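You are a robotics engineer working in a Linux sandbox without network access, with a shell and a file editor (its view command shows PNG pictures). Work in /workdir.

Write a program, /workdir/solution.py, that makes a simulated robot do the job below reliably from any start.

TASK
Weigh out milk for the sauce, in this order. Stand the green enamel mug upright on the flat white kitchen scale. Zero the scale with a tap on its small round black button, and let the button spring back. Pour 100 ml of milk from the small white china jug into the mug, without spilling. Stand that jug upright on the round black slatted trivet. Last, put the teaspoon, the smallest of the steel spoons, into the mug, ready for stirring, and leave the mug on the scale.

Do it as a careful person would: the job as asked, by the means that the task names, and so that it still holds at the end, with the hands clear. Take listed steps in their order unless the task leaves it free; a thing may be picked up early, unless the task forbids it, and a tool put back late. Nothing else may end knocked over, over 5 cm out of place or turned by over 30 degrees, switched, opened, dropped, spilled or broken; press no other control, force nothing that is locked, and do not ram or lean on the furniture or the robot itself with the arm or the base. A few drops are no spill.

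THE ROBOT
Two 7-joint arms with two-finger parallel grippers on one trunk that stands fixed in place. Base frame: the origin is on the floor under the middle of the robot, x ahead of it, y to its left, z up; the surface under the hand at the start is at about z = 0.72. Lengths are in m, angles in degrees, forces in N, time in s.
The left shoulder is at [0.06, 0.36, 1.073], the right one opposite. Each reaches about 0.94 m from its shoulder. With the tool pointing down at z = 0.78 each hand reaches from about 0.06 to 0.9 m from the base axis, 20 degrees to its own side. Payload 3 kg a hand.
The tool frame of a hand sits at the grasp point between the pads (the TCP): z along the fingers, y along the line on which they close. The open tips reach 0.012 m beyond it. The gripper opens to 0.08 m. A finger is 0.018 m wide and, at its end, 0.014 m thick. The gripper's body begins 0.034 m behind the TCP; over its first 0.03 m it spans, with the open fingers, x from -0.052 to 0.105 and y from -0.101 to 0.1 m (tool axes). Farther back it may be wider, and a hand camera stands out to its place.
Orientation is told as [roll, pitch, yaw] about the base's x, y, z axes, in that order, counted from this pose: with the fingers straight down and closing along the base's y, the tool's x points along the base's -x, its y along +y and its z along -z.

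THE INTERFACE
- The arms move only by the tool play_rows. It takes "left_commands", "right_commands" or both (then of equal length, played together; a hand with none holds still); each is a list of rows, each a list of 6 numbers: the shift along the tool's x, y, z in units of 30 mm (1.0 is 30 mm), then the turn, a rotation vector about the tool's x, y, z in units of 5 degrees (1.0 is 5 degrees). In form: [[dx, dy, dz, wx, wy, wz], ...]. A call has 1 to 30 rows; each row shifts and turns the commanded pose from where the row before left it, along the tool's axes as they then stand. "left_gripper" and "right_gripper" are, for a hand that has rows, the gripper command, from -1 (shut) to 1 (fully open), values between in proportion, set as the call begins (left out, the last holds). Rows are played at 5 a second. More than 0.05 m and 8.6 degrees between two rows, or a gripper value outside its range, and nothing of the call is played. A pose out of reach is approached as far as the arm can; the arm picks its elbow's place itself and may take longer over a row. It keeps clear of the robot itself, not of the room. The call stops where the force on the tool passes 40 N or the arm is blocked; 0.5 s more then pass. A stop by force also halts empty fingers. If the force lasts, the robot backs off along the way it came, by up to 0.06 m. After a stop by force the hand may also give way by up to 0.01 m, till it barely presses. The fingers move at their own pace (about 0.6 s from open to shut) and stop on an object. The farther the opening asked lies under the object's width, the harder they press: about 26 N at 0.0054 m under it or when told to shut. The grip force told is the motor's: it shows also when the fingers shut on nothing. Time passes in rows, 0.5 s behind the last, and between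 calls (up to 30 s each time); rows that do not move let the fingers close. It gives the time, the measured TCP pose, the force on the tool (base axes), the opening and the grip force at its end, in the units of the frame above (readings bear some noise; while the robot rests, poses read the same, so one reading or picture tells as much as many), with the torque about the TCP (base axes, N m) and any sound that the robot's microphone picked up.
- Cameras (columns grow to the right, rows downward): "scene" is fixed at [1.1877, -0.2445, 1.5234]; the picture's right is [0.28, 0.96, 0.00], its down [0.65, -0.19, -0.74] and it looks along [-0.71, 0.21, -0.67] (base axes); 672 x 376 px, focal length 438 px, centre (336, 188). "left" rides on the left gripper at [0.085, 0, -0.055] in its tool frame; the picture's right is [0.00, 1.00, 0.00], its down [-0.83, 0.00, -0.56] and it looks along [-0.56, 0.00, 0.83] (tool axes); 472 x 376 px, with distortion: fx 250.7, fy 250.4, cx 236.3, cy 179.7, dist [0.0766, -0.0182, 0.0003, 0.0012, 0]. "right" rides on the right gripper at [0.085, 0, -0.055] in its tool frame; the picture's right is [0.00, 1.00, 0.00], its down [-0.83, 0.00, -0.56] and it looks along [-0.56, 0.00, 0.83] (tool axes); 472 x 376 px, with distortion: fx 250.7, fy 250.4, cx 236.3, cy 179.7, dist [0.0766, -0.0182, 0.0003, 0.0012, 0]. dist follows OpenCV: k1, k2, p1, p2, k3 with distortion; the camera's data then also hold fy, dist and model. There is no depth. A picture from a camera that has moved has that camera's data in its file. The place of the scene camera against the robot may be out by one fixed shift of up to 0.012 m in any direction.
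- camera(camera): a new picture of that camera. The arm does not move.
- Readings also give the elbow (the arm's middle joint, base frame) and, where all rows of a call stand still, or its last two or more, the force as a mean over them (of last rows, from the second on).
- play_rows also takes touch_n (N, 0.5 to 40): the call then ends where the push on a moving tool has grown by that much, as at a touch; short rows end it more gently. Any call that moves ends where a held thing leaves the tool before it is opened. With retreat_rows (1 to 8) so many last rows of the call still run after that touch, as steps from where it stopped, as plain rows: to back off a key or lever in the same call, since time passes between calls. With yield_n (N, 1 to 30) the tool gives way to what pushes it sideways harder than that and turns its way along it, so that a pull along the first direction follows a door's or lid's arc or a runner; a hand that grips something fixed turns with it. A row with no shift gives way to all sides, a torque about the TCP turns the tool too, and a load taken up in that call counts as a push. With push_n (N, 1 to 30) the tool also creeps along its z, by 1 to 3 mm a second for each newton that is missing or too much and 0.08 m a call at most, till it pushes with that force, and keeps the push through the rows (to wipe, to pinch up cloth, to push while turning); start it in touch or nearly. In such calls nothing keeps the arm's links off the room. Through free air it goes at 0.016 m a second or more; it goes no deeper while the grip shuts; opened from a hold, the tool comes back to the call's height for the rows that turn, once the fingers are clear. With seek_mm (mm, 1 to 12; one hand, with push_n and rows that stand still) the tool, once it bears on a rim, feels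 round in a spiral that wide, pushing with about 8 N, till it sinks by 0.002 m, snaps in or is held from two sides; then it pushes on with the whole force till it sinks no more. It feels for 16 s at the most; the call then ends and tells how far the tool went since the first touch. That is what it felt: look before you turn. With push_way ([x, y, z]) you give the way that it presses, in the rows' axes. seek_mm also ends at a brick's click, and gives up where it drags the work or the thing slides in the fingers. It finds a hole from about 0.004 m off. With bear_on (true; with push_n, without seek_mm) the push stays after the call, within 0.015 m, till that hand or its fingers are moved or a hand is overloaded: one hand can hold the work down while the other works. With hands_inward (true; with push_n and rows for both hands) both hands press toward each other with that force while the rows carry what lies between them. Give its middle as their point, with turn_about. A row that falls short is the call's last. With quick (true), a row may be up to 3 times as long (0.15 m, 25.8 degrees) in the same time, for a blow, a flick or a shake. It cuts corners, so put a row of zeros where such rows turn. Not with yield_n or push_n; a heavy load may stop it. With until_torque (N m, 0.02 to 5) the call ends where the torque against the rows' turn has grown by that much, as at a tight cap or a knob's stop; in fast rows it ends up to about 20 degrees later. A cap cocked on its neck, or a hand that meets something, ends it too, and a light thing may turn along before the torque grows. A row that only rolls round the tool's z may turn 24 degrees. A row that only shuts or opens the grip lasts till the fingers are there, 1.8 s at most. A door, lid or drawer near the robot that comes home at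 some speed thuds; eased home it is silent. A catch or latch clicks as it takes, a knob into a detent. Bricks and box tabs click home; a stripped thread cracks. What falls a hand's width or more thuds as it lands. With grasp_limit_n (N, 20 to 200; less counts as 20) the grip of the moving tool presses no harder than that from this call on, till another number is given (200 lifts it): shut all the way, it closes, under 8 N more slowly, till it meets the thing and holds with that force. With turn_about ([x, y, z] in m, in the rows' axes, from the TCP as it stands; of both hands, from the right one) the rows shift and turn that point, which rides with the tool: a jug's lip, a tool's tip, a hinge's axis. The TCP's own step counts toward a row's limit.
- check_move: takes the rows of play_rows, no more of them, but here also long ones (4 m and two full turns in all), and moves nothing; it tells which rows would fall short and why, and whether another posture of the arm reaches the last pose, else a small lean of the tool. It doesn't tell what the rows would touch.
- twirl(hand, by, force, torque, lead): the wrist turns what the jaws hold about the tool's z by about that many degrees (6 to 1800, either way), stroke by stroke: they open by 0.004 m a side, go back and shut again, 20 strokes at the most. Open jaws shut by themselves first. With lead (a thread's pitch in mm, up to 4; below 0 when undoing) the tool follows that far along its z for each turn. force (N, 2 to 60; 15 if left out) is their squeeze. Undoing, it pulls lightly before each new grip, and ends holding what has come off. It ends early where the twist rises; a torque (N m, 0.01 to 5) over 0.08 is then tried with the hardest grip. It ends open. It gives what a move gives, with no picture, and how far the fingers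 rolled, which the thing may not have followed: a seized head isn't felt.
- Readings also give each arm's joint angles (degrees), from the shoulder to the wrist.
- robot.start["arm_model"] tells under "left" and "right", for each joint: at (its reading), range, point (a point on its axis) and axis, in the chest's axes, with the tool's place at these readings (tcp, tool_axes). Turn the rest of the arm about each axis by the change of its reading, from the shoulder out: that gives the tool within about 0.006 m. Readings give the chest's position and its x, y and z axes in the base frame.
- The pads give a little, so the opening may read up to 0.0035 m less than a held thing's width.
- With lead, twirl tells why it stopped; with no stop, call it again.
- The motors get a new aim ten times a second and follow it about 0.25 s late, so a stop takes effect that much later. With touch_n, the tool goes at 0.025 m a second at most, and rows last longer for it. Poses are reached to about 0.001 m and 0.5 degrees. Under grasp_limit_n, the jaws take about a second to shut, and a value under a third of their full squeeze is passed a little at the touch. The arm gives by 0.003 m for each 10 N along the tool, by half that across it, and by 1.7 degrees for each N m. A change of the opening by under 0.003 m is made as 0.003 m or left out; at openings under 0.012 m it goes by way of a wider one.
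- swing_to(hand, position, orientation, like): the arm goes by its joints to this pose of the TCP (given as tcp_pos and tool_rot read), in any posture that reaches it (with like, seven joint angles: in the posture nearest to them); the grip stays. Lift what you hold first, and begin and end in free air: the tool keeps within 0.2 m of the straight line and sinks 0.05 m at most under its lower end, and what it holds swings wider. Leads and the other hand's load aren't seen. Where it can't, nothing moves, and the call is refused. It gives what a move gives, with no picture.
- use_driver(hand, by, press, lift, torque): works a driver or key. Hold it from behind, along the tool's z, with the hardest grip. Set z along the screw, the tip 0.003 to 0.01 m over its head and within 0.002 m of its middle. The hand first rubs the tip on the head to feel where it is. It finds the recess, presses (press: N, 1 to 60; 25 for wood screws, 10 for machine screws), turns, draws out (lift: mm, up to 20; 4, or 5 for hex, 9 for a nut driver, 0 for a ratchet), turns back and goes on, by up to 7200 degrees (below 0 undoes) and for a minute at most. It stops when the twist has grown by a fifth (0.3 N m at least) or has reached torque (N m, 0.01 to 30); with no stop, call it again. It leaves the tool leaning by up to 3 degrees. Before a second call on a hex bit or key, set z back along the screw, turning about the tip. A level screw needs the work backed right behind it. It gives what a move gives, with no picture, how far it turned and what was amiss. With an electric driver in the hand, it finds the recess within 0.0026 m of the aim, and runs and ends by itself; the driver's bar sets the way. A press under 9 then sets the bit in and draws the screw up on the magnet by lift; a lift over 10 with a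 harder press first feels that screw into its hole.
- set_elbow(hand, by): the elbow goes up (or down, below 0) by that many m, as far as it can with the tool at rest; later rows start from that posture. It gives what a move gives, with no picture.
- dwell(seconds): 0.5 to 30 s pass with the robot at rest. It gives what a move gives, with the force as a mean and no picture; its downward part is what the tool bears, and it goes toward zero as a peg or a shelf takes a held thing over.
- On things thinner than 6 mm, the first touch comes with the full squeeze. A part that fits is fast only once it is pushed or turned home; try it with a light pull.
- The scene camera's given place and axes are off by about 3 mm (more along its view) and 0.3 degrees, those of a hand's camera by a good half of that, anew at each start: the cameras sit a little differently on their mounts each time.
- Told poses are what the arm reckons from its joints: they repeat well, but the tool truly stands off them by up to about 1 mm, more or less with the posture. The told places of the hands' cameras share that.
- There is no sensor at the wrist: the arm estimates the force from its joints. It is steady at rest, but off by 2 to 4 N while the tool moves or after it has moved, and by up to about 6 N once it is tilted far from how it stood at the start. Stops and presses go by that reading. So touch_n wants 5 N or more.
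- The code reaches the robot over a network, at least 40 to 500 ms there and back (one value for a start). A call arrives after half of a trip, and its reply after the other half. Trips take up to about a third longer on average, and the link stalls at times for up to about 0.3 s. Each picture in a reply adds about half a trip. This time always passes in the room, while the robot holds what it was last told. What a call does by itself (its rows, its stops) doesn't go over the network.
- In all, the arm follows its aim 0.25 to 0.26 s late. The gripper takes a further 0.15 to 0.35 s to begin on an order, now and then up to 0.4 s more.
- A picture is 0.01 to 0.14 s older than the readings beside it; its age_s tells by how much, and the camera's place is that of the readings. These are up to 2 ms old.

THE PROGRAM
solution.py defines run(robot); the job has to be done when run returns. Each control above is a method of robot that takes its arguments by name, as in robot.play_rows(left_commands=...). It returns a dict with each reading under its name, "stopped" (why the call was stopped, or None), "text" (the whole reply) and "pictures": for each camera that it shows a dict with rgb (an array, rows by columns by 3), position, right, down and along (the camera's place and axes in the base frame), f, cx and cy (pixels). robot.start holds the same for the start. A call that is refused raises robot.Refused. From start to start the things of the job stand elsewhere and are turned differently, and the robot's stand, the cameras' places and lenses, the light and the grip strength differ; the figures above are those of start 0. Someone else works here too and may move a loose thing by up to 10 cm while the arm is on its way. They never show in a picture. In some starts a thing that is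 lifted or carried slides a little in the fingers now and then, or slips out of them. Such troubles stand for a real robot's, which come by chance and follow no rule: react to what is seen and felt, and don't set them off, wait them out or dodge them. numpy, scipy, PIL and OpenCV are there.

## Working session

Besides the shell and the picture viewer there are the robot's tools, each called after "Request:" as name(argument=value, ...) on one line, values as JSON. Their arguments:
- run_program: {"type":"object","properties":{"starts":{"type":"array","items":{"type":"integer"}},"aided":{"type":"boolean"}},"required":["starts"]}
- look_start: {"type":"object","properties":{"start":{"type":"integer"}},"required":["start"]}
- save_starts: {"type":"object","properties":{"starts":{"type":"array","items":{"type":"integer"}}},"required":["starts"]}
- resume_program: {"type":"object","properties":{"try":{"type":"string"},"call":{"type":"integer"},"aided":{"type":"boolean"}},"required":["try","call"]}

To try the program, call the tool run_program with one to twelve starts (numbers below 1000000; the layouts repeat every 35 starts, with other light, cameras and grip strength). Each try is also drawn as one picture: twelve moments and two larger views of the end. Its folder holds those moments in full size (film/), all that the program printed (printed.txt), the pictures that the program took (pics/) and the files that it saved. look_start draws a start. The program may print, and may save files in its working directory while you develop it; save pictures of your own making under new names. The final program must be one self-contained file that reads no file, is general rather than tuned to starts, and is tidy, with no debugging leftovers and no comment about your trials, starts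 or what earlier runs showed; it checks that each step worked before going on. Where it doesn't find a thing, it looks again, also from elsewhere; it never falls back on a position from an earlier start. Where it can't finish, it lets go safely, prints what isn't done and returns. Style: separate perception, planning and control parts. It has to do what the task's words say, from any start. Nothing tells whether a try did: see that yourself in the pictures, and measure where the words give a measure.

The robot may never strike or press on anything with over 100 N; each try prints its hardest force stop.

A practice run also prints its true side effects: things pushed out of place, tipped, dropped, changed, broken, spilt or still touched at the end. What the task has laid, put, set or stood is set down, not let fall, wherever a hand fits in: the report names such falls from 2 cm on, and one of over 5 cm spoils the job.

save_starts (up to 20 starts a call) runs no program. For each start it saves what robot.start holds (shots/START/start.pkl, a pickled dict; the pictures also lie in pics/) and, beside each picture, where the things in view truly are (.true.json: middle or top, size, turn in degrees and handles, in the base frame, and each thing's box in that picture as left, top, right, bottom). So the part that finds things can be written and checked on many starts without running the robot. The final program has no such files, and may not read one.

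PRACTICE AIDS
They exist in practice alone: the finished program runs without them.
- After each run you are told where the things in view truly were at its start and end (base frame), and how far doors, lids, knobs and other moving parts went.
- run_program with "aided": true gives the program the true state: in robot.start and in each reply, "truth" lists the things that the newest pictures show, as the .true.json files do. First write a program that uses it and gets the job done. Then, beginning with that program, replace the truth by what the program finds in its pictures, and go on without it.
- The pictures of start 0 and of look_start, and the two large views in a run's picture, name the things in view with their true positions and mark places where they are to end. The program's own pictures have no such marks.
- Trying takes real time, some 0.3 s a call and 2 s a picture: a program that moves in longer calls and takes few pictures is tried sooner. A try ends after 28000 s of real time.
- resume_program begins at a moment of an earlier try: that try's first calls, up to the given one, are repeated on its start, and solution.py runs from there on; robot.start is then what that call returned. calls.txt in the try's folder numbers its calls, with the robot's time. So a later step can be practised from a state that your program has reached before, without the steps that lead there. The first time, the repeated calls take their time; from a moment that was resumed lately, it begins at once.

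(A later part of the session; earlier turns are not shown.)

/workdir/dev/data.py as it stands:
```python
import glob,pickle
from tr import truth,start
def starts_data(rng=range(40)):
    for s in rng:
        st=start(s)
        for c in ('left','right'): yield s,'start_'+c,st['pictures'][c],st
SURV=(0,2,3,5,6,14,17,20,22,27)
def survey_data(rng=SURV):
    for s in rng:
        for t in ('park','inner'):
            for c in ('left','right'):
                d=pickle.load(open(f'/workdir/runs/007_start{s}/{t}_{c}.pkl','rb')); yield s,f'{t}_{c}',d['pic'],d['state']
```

```bash
cd /workdir && wc -l src/*.py && cat src/c_plan.py
```

```text
  199 src/a_head.py
  333 src/b1_see.py
   94 src/b2_relief.py
   61 src/b3_display.py
   65 src/b4_scene.py
  462 src/c_plan.py
   98 src/d1_rig.py
  277 src/d2_work.py
  211 src/d3_job.py
 1800 total

# ======================================================================================
# Planning
# ======================================================================================

TRAVEL_HEIGHT = 1.0  # free moves of an empty hand begin and end this high
HOVER = 0.10  # the height over its aim from which a hand takes a close look
CLUTTER_TOP = TABLE + 0.105  # the arm's links stay above this
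# Spheres (x, y, z, radius) that enclose a hand and its wrist.
HAND_SPHERES = np.array(
    [(0, y, z, 0.036) for y in (-0.085, -0.043, 0, 0.043, 0.085) for z in (0.055, 0.092)]
    + [(0.035, 0, 0.062, 0.032), (-0.087, 0, 0.06, 0.028), (-0.05, 0, 0.08, 0.016),
       (0, 0.048, 0.008, 0.024), (0, -0.048, 0.008, 0.024), (0, 0, 0.14, 0.06), (0, 0, 0.215, 0.056)])
LINK_RADII = np.array([0.06, 0.055, 0.055, 0.08, 0.065, 0.065, 0.08, 0.07])
ARM_RADII = np.r_[HAND_SPHERES[:, 3], LINK_RADII]

Option = namedtuple("Option", "cost path choice")  # a path of hand poses and what it stands for
Plan = namedtuple("Plan", "cost side path joints choice")
Grip = namedtuple("Grip", "cost hand opening widths")  # hand pose in the thing's frame; widths that mean a hold
Goal = namedtuple("Goal", "cost poses lets_go", defaults=[True])  # the thing's poses from its arrival on


class Arm:
    """Kinematics of one arm, for many postures (rows of joint angles in radians) at once."""

    def __init__(self, model, chest, chest_axes):
        self.rest = np.radians(model["at"])
        self.low, self.high = np.radians(model["range"]).T
        self.points = np.array(model["point"]) @ chest_axes + chest
        self.spins = np.array(model["axis"]) @ chest_axes
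        self.spins /= np.linalg.norm(self.spins, axis=1, keepdims=True)
        self.tcp = np.array(model["tcp"]) @ chest_axes + chest
        self.hand_axes = (np.array(model["tool_axes"]) @ chest_axes).T @ TOOL_AXES
        self.cross = np.array([np.cross(np.eye(3), spin) for spin in self.spins])
        self.shoulder = self.points[1]
        self.outward = np.sign(self.shoulder[1])

    def frames(self, joints):
        """TCP, hand axes, and each joint's point and axis."""
        turn, shift = np.tile(np.eye(3), (len(joints), 1, 1)), np.zeros((len(joints), 3))
        points, spins = np.empty((2, len(joints), 7, 3))
        for i, cross in enumerate(self.cross):
            points[:, i], spins[:, i] = turn @ self.points[i] + shift, turn @ self.spins[i]
            angle = (joints[:, i] - self.rest[i])[:, None, None]
            turn = turn @ (np.eye(3) + np.sin(angle) * cross + (1 - np.cos(angle)) * (cross @ cross))
            shift = points[:, i] - turn @ self.points[i]
        return turn @ self.tcp + shift, turn @ self.hand_axes, points, spins

    def pose(self, posture):
        tcp, hand, *_ = self.frames(posture[None])
        return pose_from(tcp[0], hand[0])

    def solve(self, joints, poses, rounds, damping):
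        """Move each posture toward its pose by the least joint motion; also give the error left."""
        target = axes(poses)
        for _ in range(rounds):
            tcp, hand, points, spins = self.frames(joints)
            twist = Rotation.from_matrix(target @ hand.transpose(0, 2, 1)).as_rotvec()
            error = np.hstack([poses[:, :3] - tcp, 0.3 * twist])
            jacobian = np.concatenate([np.cross(spins, tcp[:, None] - points), 0.3 * spins], 2)
            gram = jacobian.transpose(0, 2, 1) @ jacobian + damping ** 2 * np.eye(6)
            step = (jacobian @ np.linalg.solve(gram, error[..., None]))[..., 0]
            step *= 0.4 / np.maximum(np.abs(step).max(1, keepdims=True), 0.4)
            joints = np.clip(joints + step, self.low, self.high)
        return joints, np.abs(error).max(1)

    def postures(self, poses):
        """Distinct postures that reach the poses, and the index of the pose that each reaches."""
        seeds = np.radians([(-swivel * 0.8, 20, swivel, 110, forearm, 40, wrist) for swivel, forearm, wrist
                            in product((0, -35, 35, -75, 75), (0, -110, 110), (-140, -45, 50))])
        owner = np.repeat(np.arange(len(poses)), len(seeds))
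        joints = np.tile(seeds, (len(poses), 1))
        joints[:, 0] += self.spins[0, 2] * np.radians(bearing((poses[owner, :3] - self.shoulder).T))
        joints, error = self.solve(joints, poses[owner], 20, 0.02)
        joints, owner = joints[error < 1e-3], owner[error < 1e-3]
        keep = np.unique(np.c_[owner, np.round(joints[:, ::2] / 0.5)], axis=0, return_index=True)[1]
        return joints[keep], owner[keep]

    def spheres(self, joints):
        """Centres of the spheres that enclose hand and arm, in the order of ARM_RADII."""
        tcp, hand, points, spins = self.frames(joints)
        elbow, wrist, across = points[:, 3], points[:, 4], 0.07 * spins[:, 5]
        links = [wrist, wrist + across, wrist - across]
        links += [wrist + share * (elbow - wrist) for share in (0.25, 0.5, 0.75, 1)]
        links.append((elbow + self.shoulder) / 2)
        return np.hstack([tcp[:, None] + HAND_SPHERES[:, :3] @ hand.transpose(0, 2, 1), np.stack(links, 1)])

    def entry(self, pose):
        """Where a path to the pose begins: high above it, at an easy distance from the shoulder."""
        distance = flat_distance(pose, self.shoulder)
        outward = (np.clip(distance, 0.38, 0.74) - distance) * heading(bearing(pose[:3] - self.shoulder))
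        return at_height(pose, max(pose[2], TRAVEL_HEIGHT)) + np.r_[outward, 0, 0, 0]

    def stretch(self, poses):
        """Least distance from the shoulder to the wrist with the hand at these poses."""
        up = axes(poses)[..., 2]
        gap = self.shoulder - poses[..., :3] - 0.207 * up
        along = (gap * up).sum(-1)
        return np.hypot(along, np.linalg.norm(gap - along[..., None] * up, axis=-1) - 0.088)

    def strain(self, joints, others):
        """Cost of postures: joint limits, a straight elbow, and nearness to room and other arm."""
        def excess(value, free, span):
            return np.maximum(0, (value - free) / span) ** 2

        centres = self.spheres(joints)
        links, elbow = centres[:, -len(LINK_RADII):], centres[:, -2]
        slack = np.degrees(np.minimum(joints - self.low, self.high - joints).min(1))
        gap = (np.linalg.norm(centres[:, 4::2, None] - others, axis=3)
               - ARM_RADII[4::2, None] - ARM_RADII).min((1, 2))
        beside = centres - self.shoulder * [1, -1, 1]
        beside[..., 2] = np.maximum(beside[..., 2], 0)
        pillar_gap = (np.linalg.norm(beside, axis=2) - ARM_RADII).min(1)  # to the axis of the other arm's base
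        side = elbow[:, 1] * self.outward
        return (excess(-slack, -18, 5) + excess(-np.degrees(joints[:, 3]), -55, 8)
                + excess(-(links[..., 2] - LINK_RADII).min(1), -CLUTTER_TOP - 0.02, 0.007)
                + excess(-gap, -0.04, 0.012) + excess(-pillar_gap, -0.19, 0.013) + excess(side, 0.52, 0.035)
                + excess(-side - np.maximum(elbow[:, 0], 0), -0.26, 0.03)
                + 0.3 * excess(np.abs(side - abs(self.shoulder[1])), 0, 0.2)
                + excess(-elbow[:, 2], -self.shoulder[2] - 0.06, 0.04))


def leg_steps(paths, step=0.05, turn=12.0):
    change = np.abs(np.diff(paths, axis=-2))
    steps = np.maximum(np.linalg.norm(change[..., :3], axis=-1) / step, change[..., 3:].max(-1) / turn)
    return np.maximum(1, np.ceil(steps.reshape(-1, steps.shape[-1]).max(0))).astype(int)


class Planner:
    """Chooses grips, paths and postures for the two arms."""

    MAX_STRETCH = 0.7155
    MAX_STRAIN = 9.0

    def __init__(self, start):
        chest, chest_axes = np.array(start["chest position"]), np.array(start["chest axes"])
        self.arms = {side: Arm(start["arm_model"][side], chest, chest_axes) for side in SIDES}
        self.shoulders = [arm.shoulder for arm in self.arms.values()]
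        self.failures = []  # plans that came to nothing; others like them cost more
        self.parks = {side: self.rank(side, [Option(0, np.array([self.park_pose(side)] * 2), None)],
                                      np.full((len(ARM_RADII), 3), 9.0))[0] for side in SIDES}

    def park_pose(self, side):
        outward = self.arms[side].outward
        return make_pose((0.36, 0.45 * outward, 1.13), roll=-20 * outward, pitch=14)

    def parked_other(self, side):
        other = other_side(side)
        return self.arms[other].spheres(self.parks[other].joints[:1])[0]

    def rank(self, side, options, others=None, joints=None, limit=40):
        """The options that the arm can follow, best first, each with its postures on the way.

        With joints the paths go on from that posture; otherwise the first posture is chosen too.
        """
        arm = self.arms[side]
        others = self.parked_other(side) if others is None else others
        if not options:
            return []
        paths = np.array([option.path for option in options])
        stretch = arm.stretch(paths[:, 1:]).max(1)
        costs = np.array([option.cost for option in options], float)
        for aim in (failure.path[1] for failure in self.failures if failure.side == side):
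            apart = np.linalg.norm(paths[:, 1, :3] - aim[:3], axis=1) / 0.03
            costs += 4 * np.exp(-apart ** 2 - (angle_between(aim, paths[:, 1]) / 30) ** 2)
        order = np.argsort(costs + 150 * np.maximum(0, stretch - 0.70))
        order = order[stretch[order] < self.MAX_STRETCH]
        for first in range(0, min(len(order), 8 * limit), limit):
            batch = order[first:first + limit]
            if joints is None:
                start, owner = arm.postures(paths[batch, 0])
            else:
                start, owner = np.tile(joints, (len(batch), 1)), np.arange(len(batch))
            owner, strain, tracks = self._follow(arm, start, batch[owner], paths, others, joints is None)
            plans = {}
            for i in np.argsort(costs[owner] + strain):
                option = options[owner[i]]
                plans.setdefault(owner[i], Plan(costs[owner[i]] + strain[i], side, option.path, tracks[i], option.choice))
            if plans:
                return list(plans.values())
        return []

    def _follow(self, arm, joints, owner, paths, others, free_start):
        """Track the paths as the robot does and keep the postures that get through."""
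        if not len(owner):
            return owner, np.zeros(0), None
        worst = arm.strain(joints, others)
        allowed = np.full(len(owner), self.MAX_STRAIN) if free_start else np.maximum(self.MAX_STRAIN, worst + 2)
        tracks = joints[:, None]
        for leg, steps in enumerate(leg_steps(paths[np.unique(owner)])):
            for share in np.arange(1, steps + 1) / steps:
                poses = paths[owner, leg] * (1 - share) + paths[owner, leg + 1] * share
                joints, error = arm.solve(joints, poses, 3, 0.005)
                worst = np.maximum(worst, arm.strain(joints, others))
                keep = (error < 0.002) & (worst < allowed)
                joints, owner, worst, allowed, tracks = (a[keep] for a in (joints, owner, worst, allowed, tracks))
                if not len(owner):
                    return owner, worst, None
            tracks = np.hstack([tracks, joints[:, None]])
        return owner, worst, tracks

    def swings(self, side, start, end, others):
        """The postures through which an arm gets to the end, directly or by a detour; none if it cannot."""
        arm = self.arms[side]
        if self._can_swing(arm, [start, end], others):
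            return [end]
        shifts = [(0, 0, 0.12), (0.1, 0, 0.2), (0, 0.2 * arm.outward, 0)]
        for share, shift in product((0.5, 0.7, 0.3), shifts):
            between = start + share * (end - start)
            between = arm.solve(between[None], arm.pose(between)[None] + np.r_[shift, 0, 0, 0], 8, 0.02)[0][0]
            if self._can_swing(arm, [start, between, end], others):
                return [between, end]
        return []

    @staticmethod
    def _can_swing(arm, postures, others):
        """Whether the straight ways between the postures stay high and clear of the other arm."""
        centres = arm.spheres(np.vstack([np.linspace(a, b, 15) for a, b in zip(postures, postures[1:])]))
        gaps = np.linalg.norm(centres[:, :, None] - others, axis=3) - ARM_RADII[:, None] - ARM_RADII
        lowest = (centres[..., 2] - ARM_RADII).min(1)
        return (gaps.min() > 0.01 and lowest.min() > min(CLUTTER_TOP + 0.08, lowest[[0, -1]].min() - 0.01)
                and (np.abs(centres[..., 1]) + ARM_RADII).max() < 0.76)

    def _carries(self, side, kind, thing, hold, goals, relief):
        """Options for carrying a thing to a goal, and for rising from there if it is let go."""
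        for goal in goals:
            ending = list(compose(np.array(goal.poses), hold))
            ending += [self.arms[side].entry(ending[-1])] * goal.lets_go
            for cost, way in carrying_ways(kind, thing, goal.poses[0], relief):
                yield Option(goal.cost + cost, [*compose(way, hold), *ending], goal)

    def hauls(self, kind, thing, grips, goals, relief):
        """Plans, for either arm, for taking a thing from where it lies to one of the goals."""
        plans, grasps = [], [compose(thing, grip.hand) for grip in grips]
        for side, arm in self.arms.items():
            approaches = [Option(grip.cost, np.array([arm.entry(grasp), raised(grasp, HOVER), grasp]), grip)
                          for grip, grasp in zip(grips, grasps)]
            options = []
            for approach in self.rank(side, approaches, limit=80)[:12 if kind == "mug" else 5]:
                grip = approach.choice
                options += [Option(grip.cost + cost, unwrapped([*approach.path, *path]), grip)
                            for cost, path, _ in self._carries(side, kind, thing, grip.hand, goals(side, grip.hand), relief)]
            plans += self.rank(side, options)
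        return sorted(plans, key=lambda plan: plan.cost)

    def stopovers(self, onward, thing, relief):
        """Goals on the bare table from which the onward plans exist, each at the cost of those."""
        def remoteness(spot):
            return flat_distance(spot, thing) + 3 * max(flat_distance(spot, arm.shoulder) for arm in self.arms.values())

        spots, goals = [], []
        for spot in sorted(relief.free_spots(0.085), key=remoteness):
            if len(spots) < 4 and len(goals) < 8 and all(flat_distance(spot, other) > 0.1 for other in spots):
                spots.append(spot)
                for yaw in range(0, 360, 60):
                    goals += [standing_goal(spot, yaw, plan.cost) for plan in onward(make_pose(spot, yaw=yaw))[:1]]
        return goals

    def deliver(self, side, kind, hand, hold, joints, goals, relief):
        """Plans for taking a thing that is in the hand to one of the goals."""
        options = [option._replace(path=unwrapped([hand, *option.path]))
                   for option in self._carries(side, kind, compose(hand, invert(hold)), hold, goals, relief)]
        return self.rank(side, options, joints=joints)

    def look(self, side, target, turns, distance, best_slant):
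        """Plans for a view of the target from above."""
        toward = bearing(target - self.arms[side].shoulder)
        options = []
        for turn, slant in product(turns, (10, 25, 40, 52)):
            pose = view_pose(target, toward + turn, slant, distance)
            pose = at_height(pose, max(pose[2], CLUTTER_TOP + 0.075))
            cost = abs(turn) / 80 + abs(slant - best_slant) / 30
            options.append(Option(cost, np.array([self.arms[side].entry(pose), pose]), None))
        return self.rank(side, options)

    def watch(self, pour, scale, mug):
        """Plans for the other hand to see the display, unhidden, and the mug all through a pour."""
        side, pourer = other_side(pour.side), self.arms[pour.side]
        tracks = pourer.spheres(pour.joints[-len(POUR_TILTS) - 1:])
        blockers = np.vstack([tracks.reshape(-1, 3), to_world(mug, [(0, 0, 0.02), (0, 0, 0.06), (0.055, 0, 0.045)])])
        radii = np.r_[np.tile(ARM_RADII, len(tracks)), 0.047, 0.049, 0.027]
        display = to_world(scale, SCALE_DISPLAY)
        corners = to_world(scale, SCALE_DISPLAY + np.array(list(product((-1, 1), (-1, 1), (0,)))) * [*DISPLAY_HALF, 0])
        options = []
        for around, slant, distance in product(range(0, 360, 15), (20, 30, 40, 50, 58), (0.17, 0.21, 0.25, 0.30)):
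            back = heading(around) * np.sin(np.radians(slant)) + UP * np.cos(np.radians(slant))
            rays = (display + distance * back - corners)[:, None]
            offsets = blockers - corners[:, None]
            nearest = np.clip((offsets * rays).sum(2) / (rays ** 2).sum(2), 0, 1)[..., None] * rays
            view_gap = (np.linalg.norm(offsets - nearest, axis=2) - radii).min()
            if view_gap < 0.004:
                continue
            for spin, aside in product(range(0, 360, 45), (0, 20)):
                pose = view_pose(display, around + 180, slant, distance, spin, aside)
                mug_cut = out_of_picture(pose, mug[:3] + 0.02 * UP)
                centres = to_world(pose, HAND_SPHERES[:, :3])
                gap = (np.linalg.norm(centres[:, None] - blockers, axis=2) - radii - HAND_SPHERES[:, 3:]).min()
                lowest = (centres[:, 2] - HAND_SPHERES[:, 3]).min()
                if gap > 0.03 and lowest > CLUTTER_TOP and tilt_of(pose) < 72 and mug_cut < 0.25:
                    away = pose + np.r_[0.07 * heading(bearing(pose[:3] - mug[:3])) + 0.07 * UP, 0, 0, 0]
                    cost = (12 * distance / np.cos(np.radians(slant)) + 40 * max(0, 0.06 - gap)
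                            + 60 * max(0, 0.015 - view_gap) + tilt_of(pose) / 60 + 4 * mug_cut)
                    options.append(Option(cost, np.array([self.arms[side].entry(away), away, pose]), None))
        arm = self.arms[side]
        return [plan for plan in self.rank(side, options, tracks[0])
                if (np.linalg.norm(arm.spheres(plan.joints[-1:])[0][:, None] - blockers, axis=2)
                    - radii - ARM_RADII[:, None]).min() > 0.02]

    def tap(self, side, scale, relief):
        """Plans for pressing the scale's button with the shut fingertips."""
        button = to_world(scale, SCALE_BUTTON)
        toward = bearing(button - self.arms[side].shoulder)
        options = []
        for yaw, pitch, roll in product(range(-180, 180, 10), (-14, 0, 14, 28), (-18, -11, 0, 11, 18)):
            pose = make_pose((0, 0, 0), roll, pitch, yaw)
            tip = np.array([0.006 * np.sign(pitch), -0.008 * np.sign(roll), -FINGER_REACH])
            pose[:3] = button - axes(pose) @ tip
            gap = relief.gap(to_world(raised(pose, -0.003), HAND_BODY))
            cost = (abs(wrap(yaw - toward)) / 120 + abs(pitch) / 20 + abs(roll) / 20
                    + 150 * max(0, 0.012 - gap) + 400 * max(0, -gap))
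            options.append(Option(cost, np.array([self.arms[side].entry(pose), pose]), None))
        return self.rank(side, options)


def other_side(side):
    return SIDES[1 - SIDES.index(side)]


def view_pose(target, yaw, slant, distance, spin=0, aside=0):
    """Hand pose whose camera sees the target along a line slanted from the vertical toward yaw.

    The camera is spun about that line, and tipped so that the target shows aside of the fingers.
    """
    line = axes(make_pose((0, 0, 0), pitch=-slant, yaw=yaw))
    hand = line @ axes(make_pose((0, 0, 0), pitch=CAMERA_SLANT - aside, yaw=spin))
    return pose_from(target + distance * line[:, 2] - hand @ CAMERA_PLACE, hand)


def out_of_picture(pose, point):
    """How far, in focal lengths, a point lies outside the middle of the picture that a hand takes."""
    down, right, back = to_world(invert(compose(pose, make_pose(CAMERA_PLACE, pitch=-CAMERA_SLANT))), point)
    return max(0, down / back - 0.5, -down / back - 0.35, abs(right / back) - 0.65)


def carrying_ways(kind, thing, arrival, relief):
    """Costs and poses of the ways that keep a thing just clear of what it passes, turning it either way round."""
    shortest = wrap(arrival[5] - thing[5])
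    for turn in (shortest, shortest - 360 * np.sign(shortest)):
        if abs(turn) < 335:
            turning = np.linspace(thing, np.r_[arrival[:5], thing[5] + turn], Relief.ROUTE_LEGS + 1)
            lowest = (axes(turning)[:, 2] @ SOLIDS[kind].T).min(1, keepdims=True)
            for cost, points in relief.routes(kind, tuple(thing[:3]), tuple(arrival[:3])):
                yield cost + abs(turn) / 150, np.c_[points - lowest * UP, turning[:, 3:]]


def crowding(relief, hand, opening, fingers=True):
    """Cost of a hand pose for coming near the things around it."""
    points = np.vstack([HAND_BODY, finger_points(opening)]) if fingers else HAND_BODY
    gap = relief.gap(to_world(hand, points))
    return 100 * max(0, 0.008 - gap) + 400 * max(0, -gap)


def mug_grips(mug, relief):
    """Pinches of the mug's wall from above, away from the handle."""
    grips = []
    for around, quarter, pitch in product(range(60, 301, 30), (-90, 90), (0, -20, 20, -33, 33, -42, 42)):
        depth = np.interp(abs(pitch), (20, 42), (0.016, 0.006))
        hand = make_pose((MUG_WALL - 0.001) * heading(around) + (MUG_HEIGHT - depth) * UP, 0, pitch, around + quarter)
        cost = (pitch / 17) ** 2 + crowding(relief, compose(mug, hand), 0.04)
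        grips.append(Grip(cost, hand, 0.04, (0.0015, 0.009)))
    return grips


def jug_grips(jug, relief):
    """The neck from above, with the camera over the handle; the jug hangs under this grip."""
    return [Grip(0, make_pose((0, 0, 0.0865)), FULL_OPENING, (0.057, 0.0625))]


def spoon_grips(spoon, relief, places=(-0.044, -0.036), leans=(0, 10, 20, 30)):
    """Pinches across the spoon's handle at the given places, with both fingertips reaching below it."""
    grips, opening = [], 0.028
    for x, lean, facing, roll in product(places, leans, (0, 180), (0, -8, 8, -15, 15)):
        hand = make_pose((x - FINGER_REACH * np.sin(np.radians(lean)), 0, 0), roll, -lean * np.cos(np.radians(facing)), facing)
        hand[2] = 0.0005 - to_world(hand, finger_points(opening))[:, 2].min()
        if np.interp(x, *SPOON_PROFILE.T[::2]) > 0.0025 + 0.03 * abs(np.sin(np.radians(roll))):
            cost = (abs(lean - 15) / 25 + abs(roll) / 6 + 20 * abs(x - places[0]) + 0.8 * (facing == 0)
                    + crowding(relief, compose(spoon, hand), opening, False))
            grips.append(Grip(cost, hand, opening, (0.0005, 0.012)))
    return grips


def any_spoon_grips(spoon, relief):
    return spoon_grips(spoon, relief, (-0.01, -0.04, 0.012), (-30, -20, -10, 0, 10, 20, 30))


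# The grips that serve the job, and those that will do for shifting a thing on the table.
GRIPS = {"mug": (mug_grips, mug_grips), "jug": (jug_grips, jug_grips), "spoon": (spoon_grips, any_spoon_grips)}


def standing_goal(position, yaw, cost=0.0):
    return Goal(cost, [make_pose(position + 0.025 * UP, yaw=yaw), make_pose(position, yaw=yaw)])


def mug_goals(scale, shoulders):
    """On the pan within reach of a pour, with the handle away from the button and from the jug's side."""
    place = to_world(scale, SCALE_PAN - [0.008, 0, 0])
    shoulder = min(shoulders, key=lambda point: flat_distance(point, place))
    place += np.clip(flat_distance(shoulder, place) - 0.79, 0, 0.022) * heading(bearing(shoulder - place))
    return [standing_goal(place, scale[5] + turn, abs(turn - 120) / 60) for turn in (105, 120, 135)]


def trivet_goals(trivet):
    return [standing_goal(trivet[:3] + TRIVET_HEIGHT * UP, yaw) for yaw in range(0, 360, 20)]


POUR_TILTS = (22, 30, 38, 46, 56, 66, 76)
MAX_TILT = 82


def pour_pose(mug, yaw, tilt, hold):
    """The jug's pose with its lip over the mug, as low as jug and hand can go without touching."""
    pose = make_pose((0, 0, 0), pitch=tilt, yaw=yaw)
    lip = mug[:3] - np.interp(tilt, (22, 40), (0.002, 0.017)) * heading(yaw)
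    pose[:3] = lip - axes(pose) @ JUG_LIP
    points = to_world(pose, np.vstack([SOLIDS["jug"], to_world(hold, np.vstack([HAND_BODY, finger_points(0.06)]))]))
    outside = np.maximum(0, flat_distance(points.T, mug) - MUG_RIM - 0.005)
    return raised(pose, (mug[2] + MUG_HEIGHT + 0.011 - 2 * outside - points[:, 2]).max())


def pour_goals(mug, hold, shoulder):
    """Pours in the direction of the shoulder, which keeps the wrist within reach."""
    home = bearing(shoulder - mug[:3])
    goals = []
    for aside in range(-60, 61, 12):
        yaw = home + aside
        if abs(wrap(yaw + 180 - mug[5])) > 45:
            inward = np.clip(flat_distance(mug, shoulder) - 0.77, 0, 0.1) * heading(home)
            ready = make_pose(mug[:3] + inward + (MUG_HEIGHT + 0.022) * UP, yaw=yaw)
            goals.append(Goal((aside / 40) ** 2, [ready] + [pour_pose(mug, yaw, t, hold) for t in POUR_TILTS], False))
    return goals


def spoon_goals(mug, hold):
    """Bowl down at the mug's bottom, handle slanting up over the opposite side of the rim."""
    goals = []
    hand = to_world(hold, np.vstack([HAND_BODY, finger_points(0.024)]))
    for slope in (56, 62, 68, 74):
        pose = make_pose((0, 0, 0), pitch=slope)
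        points = to_world(pose, SOLIDS["spoon"])
        sunk = points[points[:, 2] < points[:, 2].min() + MUG_HEIGHT]
        room = np.sqrt((MUG_WALL - 0.007) ** 2 - sunk[:, 1] ** 2)
        pose[:3] = (room - sunk[:, 0]).min(), 0, MUG_FLOOR + 0.002 - points[:, 2].min()
        around = to_world(pose, hand)
        gap = np.hypot(np.hypot(around[:, 0], around[:, 1]) - MUG_WALL, np.maximum(0, around[:, 2] - MUG_HEIGHT)).min()
        if gap > 0.009:
            inside = (slope - 56) / 12 + 100 * max(0, 0.015 - gap)
            for yaw in range(0, 360, 20):
                rest = compose(make_pose(mug[:3], yaw=yaw), pose)
                above = rest + np.r_[-0.022 * heading(yaw) + (MUG_HEIGHT + 0.012) * UP, 0, 0, 0]
                goals.append(Goal(inside, [above, rest]))
    return goals[:36]
```

```bash
cd /workdir && cat dev/t_plan.py && cat src/a_head.py
```

```text
import sys,time; from lib import load
globals().update(load('abc'))
from data import *
np.set_printoptions(precision=3,suppress=True,linewidth=200)
def best(ps): return min(ps,key=lambda p:p.cost) if ps else None
def desc(p): return 'NONE' if p is None else f'{p.side[0]}{p.cost:.1f}'
def both(ps): return '/'.join(desc(best([p for p in ps if p.side==sd])) for sd in SIDES)
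for s in map(int,sys.argv[2:]):
    T=completed(truth(s)); st=start(s); t0=time.time()
    P=Planner(st); th={k:true_pose(T,k) for k in TRUE_NAMES}
    if th['scale'] is None: continue
    if sys.argv[1]=='c': base=Carver([view_of(pic,x,tag.split('_')[1]) for _,tag,pic,x in list(starts_data([s]))+list(survey_data([s]))],th).relief()
    else: base=true_relief(T)
    def rel(*ex): return base.with_things({k:v for k,v in th.items() if k not in ex})
    out=[s,th['scale'][:2]]
    def fetch(kind,goals):
        r=rel(kind); on=lambda pose:P.hauls(kind,pose,GRIPS[kind][0](pose,r),goals,r)
        ps=on(th[kind]); out.extend([kind,both(ps)])
        if not ps or ps[0].cost>6.5:
            t=time.time(); st=P.stopovers(on,th[kind],r); p2=P.hauls(kind,th[kind],GRIPS[kind][1](th[kind],r),lambda sd,h:st,r)
            out.append(f'(stop {len(st)} {both(p2)} {p2[0].choice.hand.round(2).tolist() if p2 else 0} {time.time()-t:.0f}s)')
            if p2 and (not ps or p2[0].cost+2<ps[0].cost):
                ps=on(compose(p2[0].path[-2],invert(p2[0].choice.hand))); out.append(both(ps))
        return ps
    p=fetch('mug',lambda sd,h:mug_goals(th['scale'],P.shoulders))[0]
    th['mug']=compose(p.path[-2],invert(p.choice.hand))
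    out+=['look',[desc(best(P.look('left',to_world(th['scale'],[-0.02,0,0.03]),t,0.24,40))) for t in ((0,-25,25),(45,70),(-45,-70))]]; r=rel(); ps=sum([P.tap(sd,th['scale'],r) for sd in SIDES],[]); out+=['tap',both(ps),best(ps).path[-1][3:]]
    pl=fetch('jug',lambda sd,h:pour_goals(th['mug'],h,P.arms[sd].shoulder)); r=rel('jug')
    for sd in SIDES:
      for p in [p for p in pl if p.side==sd][:3]:
        w=best(P.watch(p,th['scale'],th['mug']))
        out.append('w'+desc(w))
        if w:
            i=-len(POUR_TILTS)-1
            d=best(P.deliver(sd,'jug',p.path[i],p.choice.hand,p.joints[i],trivet_goals(th['trivet']),r))
            out.append('t'+desc(d)); break
    th['jug']=raised(th['trivet'],TRIVET_HEIGHT)
    ps=fetch('spoon',lambda sd,h:spoon_goals(th['mug'],h))
    if ps: out+=[ps[0].choice.hand[3:],round(compose(ps[0].path[-2],invert(ps[0].choice.hand))[4])]
    print(*out,f'{time.time()-t0:.0f}s',flush=True)
"""Weigh out milk: mug onto the scale, tare, pour 100 ml, jug onto the trivet, teaspoon into the mug.

A pose is [x, y, z, roll, pitch, yaw] in the base frame, in metres and degrees. A thing's frame
sits in the middle of its foot with z up; x points to the mug's handle, the jug's spout, the
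spoon's bowl and away from the scale's display. The hand's frame sits at the TCP with z toward
the wrist and the camera on its -x side.
"""
from collections import namedtuple
from contextlib import suppress
from functools import cache
from itertools import product

import cv2
import numpy as np
from scipy import ndimage
from scipy.interpolate import CubicSpline, interp1d
from scipy.spatial import cKDTree
from scipy.spatial.transform import Rotation

# ======================================================================================
# Dimensions and geometry
# ======================================================================================

SIDES = ("left", "right")
TABLE = 0.72
MILK_GRAMS = 103  # 100 ml at 1.03 g/ml

MUG_WALL, MUG_RIM, MUG_HEIGHT, MUG_FLOOR = 0.040, 0.043, 0.080, 0.003
MUG_HANDLE = [(0.040, 0.066), (0.052, 0.070), (0.064, 0.067), (0.072, 0.057), (0.073, 0.047),
              (0.067, 0.035), (0.054, 0.026), (0.040, 0.023)]
JUG_PROFILE = [(0.028, 0.0), (0.0335, 0.016), (0.0375, 0.035), (0.0355, 0.052), (0.031, 0.070),
               (0.0295, 0.080), (0.030, 0.090), (0.031, 0.100)]
JUG_HANDLE = [(-0.030, 0.083), (-0.044, 0.087), (-0.058, 0.083), (-0.068, 0.074), (-0.071, 0.063),
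              (-0.066, 0.048), (-0.053, 0.034), (-0.037, 0.029)]
JUG_LIP = np.array([0.040, 0.0, 0.100])
# Along the spoon: x, half width, height.
SPOON_PROFILE = np.array([
    (-0.070, 0.0030, 0.001), (-0.066, 0.0045, 0.001), (-0.045, 0.0040, 0.003), (-0.010, 0.0028, 0.009),
    (0.015, 0.0022, 0.013), (0.023, 0.0030, 0.012), (0.028, 0.0085, 0.012), (0.036, 0.0128, 0.012),
    (0.046, 0.0143, 0.012), (0.056, 0.0128, 0.012), (0.064, 0.0090, 0.012), (0.070, 0.0020, 0.012)])
SCALE_HALF, SCALE_CORNER, SCALE_HEIGHT = (0.110, 0.085), 0.018, 0.018
SCALE_PAN = np.array([0.018, 0.0, SCALE_HEIGHT])
SCALE_BUTTON = np.array([-0.086, -0.055, SCALE_HEIGHT + 0.003])
SCALE_DISPLAY = np.array([-0.086, 0.0, SCALE_HEIGHT])
DISPLAY_HALF = (0.012, 0.030)
TRIVET_RADIUS, TRIVET_HEIGHT = 0.090, 0.018

TOOL_AXES = np.diag([-1.0, 1.0, -1.0])  # the robot's tool axes in the hand's frame
CAMERA_PLACE = np.array([-0.085, 0.0, 0.055])
CAMERA_SLANT = 34.2
FINGER_REACH = 0.012
FULL_OPENING = 0.08
UP = np.array([0.0, 0.0, 1.0])


class Setback(Exception):
    """Something is not as expected; the step is to be taken up again."""


class Unfinished(Exception):
    """A step cannot be completed."""


def make_pose(position, roll=0.0, pitch=0.0, yaw=0.0):
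    return np.array([*position, roll, pitch, yaw], float)


def axes(pose):
    """Rotation matrices of one pose or of an array of poses."""
    angles = np.radians(np.asarray(pose)[..., 3:])
    (cr, cp, cy), (sr, sp, sy) = np.moveaxis(np.cos(angles), -1, 0), np.moveaxis(np.sin(angles), -1, 0)
    cells = [cy * cp, cy * sp * sr - sy * cr, cy * sp * cr + sy * sr,
             sy * cp, sy * sp * sr + cy * cr, sy * sp * cr - cy * sr,
             -sp, cp * sr, cp * cr]
    return np.stack(cells, -1).reshape(angles.shape[:-1] + (3, 3))


def pose_from(position, matrix):
    angles = [np.arctan2(matrix[..., 2, 1], matrix[..., 2, 2]), -np.arcsin(np.clip(matrix[..., 2, 0], -1, 1)),
              np.arctan2(matrix[..., 1, 0], matrix[..., 0, 0])]
    return np.concatenate([position, np.degrees(np.stack(angles, -1))], -1)


def to_world(pose, points):
    return np.asarray(points) @ axes(pose).T + pose[:3]


def compose(outer, inner):
    """A pose given in the frame of another, or of each of an array of others, in the base frame."""
    turn = axes(outer)
    return pose_from(outer[..., :3] + turn @ inner[:3], turn @ axes(inner))


def invert(pose):
    back = axes(pose).T
    return pose_from(-back @ pose[:3], back)


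def raised(pose, by):
    return pose + [0, 0, by, 0, 0, 0]


def at_height(pose, z):
    return raised(pose, z - pose[2])


def wrap(angle):
    return (angle + 180.0) % 360.0 - 180.0


def heading(angle):
    angle = np.radians(angle)
    return np.stack([np.cos(angle), np.sin(angle), np.zeros_like(angle)], -1)


def bearing(vector):
    return np.degrees(np.arctan2(vector[1], vector[0]))


def flat_distance(a, b):
    return np.hypot(a[0] - b[0], a[1] - b[1])


def angle_between(a, b):
    """Angle between the orientations of two poses, or of one and each of an array."""
    return np.degrees(np.arccos(np.clip(((axes(a) * axes(b)).sum((-2, -1)) - 1) / 2, -1, 1)))


def near(a, b, distance, angle):
    return np.linalg.norm(a[:3] - b[:3]) <= distance and angle_between(a, b) <= angle


def tilt_of(pose):
    return np.degrees(np.arccos(np.clip(axes(pose)[2, 2], -1, 1)))


def unwrapped(poses):
    """The poses as an array in which each angle follows the one before it the short way."""
    path = np.array(poses, float)
    path[1:, 3:] = path[0, 3:] + np.cumsum(wrap(np.diff(path[:, 3:], axis=0)), axis=0)
    return path


def ring(radius, z, count=36):
    return radius * heading(np.arange(count) * 360.0 / count) + z * UP


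def box_points(xs, ys, zs, spacing=0.008):
    """Points that cover the sides and the underside of a box."""
    ticks = [np.linspace(a, b, int(np.ceil(abs(b - a) / spacing)) + 1) for a, b in (xs, ys, zs)]
    points = np.array(list(product(*ticks)))
    return points[np.isin(points[:, 0], xs) | np.isin(points[:, 1], ys) | (points[:, 2] == zs[0])]


def finger_points(opening):
    inner = opening / 2
    one = np.vstack([box_points((-0.009, 0.009), (inner, inner + 0.014), (-FINGER_REACH, 0.012)),
                     box_points((-0.011, 0.011), (inner + 0.002, inner + 0.026), (0.016, 0.035))])
    return np.vstack([one, one * [1, -1, 1]])


def jug_ring(radius, z, count=36):
    """A level section of the jug's outside, drawn out to the spout near the top."""
    angles = wrap(np.arange(count) * 360.0 / count)
    spout = (JUG_LIP[0] - JUG_PROFILE[-1][0]) * np.clip((z - 0.078) / 0.022, 0, 1)
    return (radius + spout * np.exp(-(np.abs(angles) / 24.0) ** 1.6))[:, None] * heading(angles) + z * UP


def handle_points(curve, half_width):
    return np.array([(x, y, z) for x, z in curve for y in (-half_width, half_width)])


HAND_BODY = np.vstack([box_points((-0.031, 0.031), (-0.103, 0.103), (0.035, 0.105), 0.012),
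                       box_points((0.031, 0.052), (-0.021, 0.021), (0.043, 0.081)),
                       box_points((-0.106, -0.068), (-0.016, 0.016), (0.036, 0.082), 0.012),
                       box_points((-0.068, -0.031), (-0.006, 0.006), (0.062, 0.095), 0.012),
                       ring(0.05, 0.14, 12), ring(0.055, 0.2, 12)])
# The solid parts of each thing that is carried, as points in its own frame.
SOLIDS = {
    "mug": np.vstack([ring(MUG_WALL, 0), ring(MUG_RIM, MUG_HEIGHT), handle_points(MUG_HANDLE, 0.008)]),
    "jug": np.vstack([jug_ring(np.interp(z, *np.array(JUG_PROFILE).T[::-1]), z, 24)
                      for z in np.linspace(0, 0.1, 15)] + [handle_points(JUG_HANDLE, 0.008)]),
    "spoon": np.vstack([SPOON_PROFILE * [1, side, 1] for side in (-1, 1)] + [[0.046, 0, 0]]),
}

# Discs (x, radius, height) that cover each thing, seen from above.
FOOTPRINTS = {
    "mug": [(0, MUG_RIM, MUG_HEIGHT), (0.050, 0.012, 0.074), (0.066, 0.012, 0.07)],
    "jug": [(0, 0.039, 0.1), (-0.046, 0.012, 0.092), (-0.064, 0.012, 0.087)],
    "spoon": [(x, 0.008, 0.012) for x in np.arange(-0.065, 0.03, 0.01)] + [(0.048, 0.02, 0.014)],
    "scale": [(x, SCALE_HALF[1] + 0.005, SCALE_HEIGHT) for x in (-0.035, 0, 0.035)],
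    "trivet": [(0, TRIVET_RADIUS, TRIVET_HEIGHT)],
}
# Discs (radius, height over the thing's foot) that cover a carried thing and the hand, seen from below.
UNDERSIDES = {
    "mug": [(0.045, 0), (0.08, 0.02), (0.12, 0.045), (0.15, 0.085)],
    "jug": [(0.042, 0), (0.078, 0.024), (0.115, 0.115)],
    "spoon": [(0.08, 0), (0.155, 0.025)],
}
```

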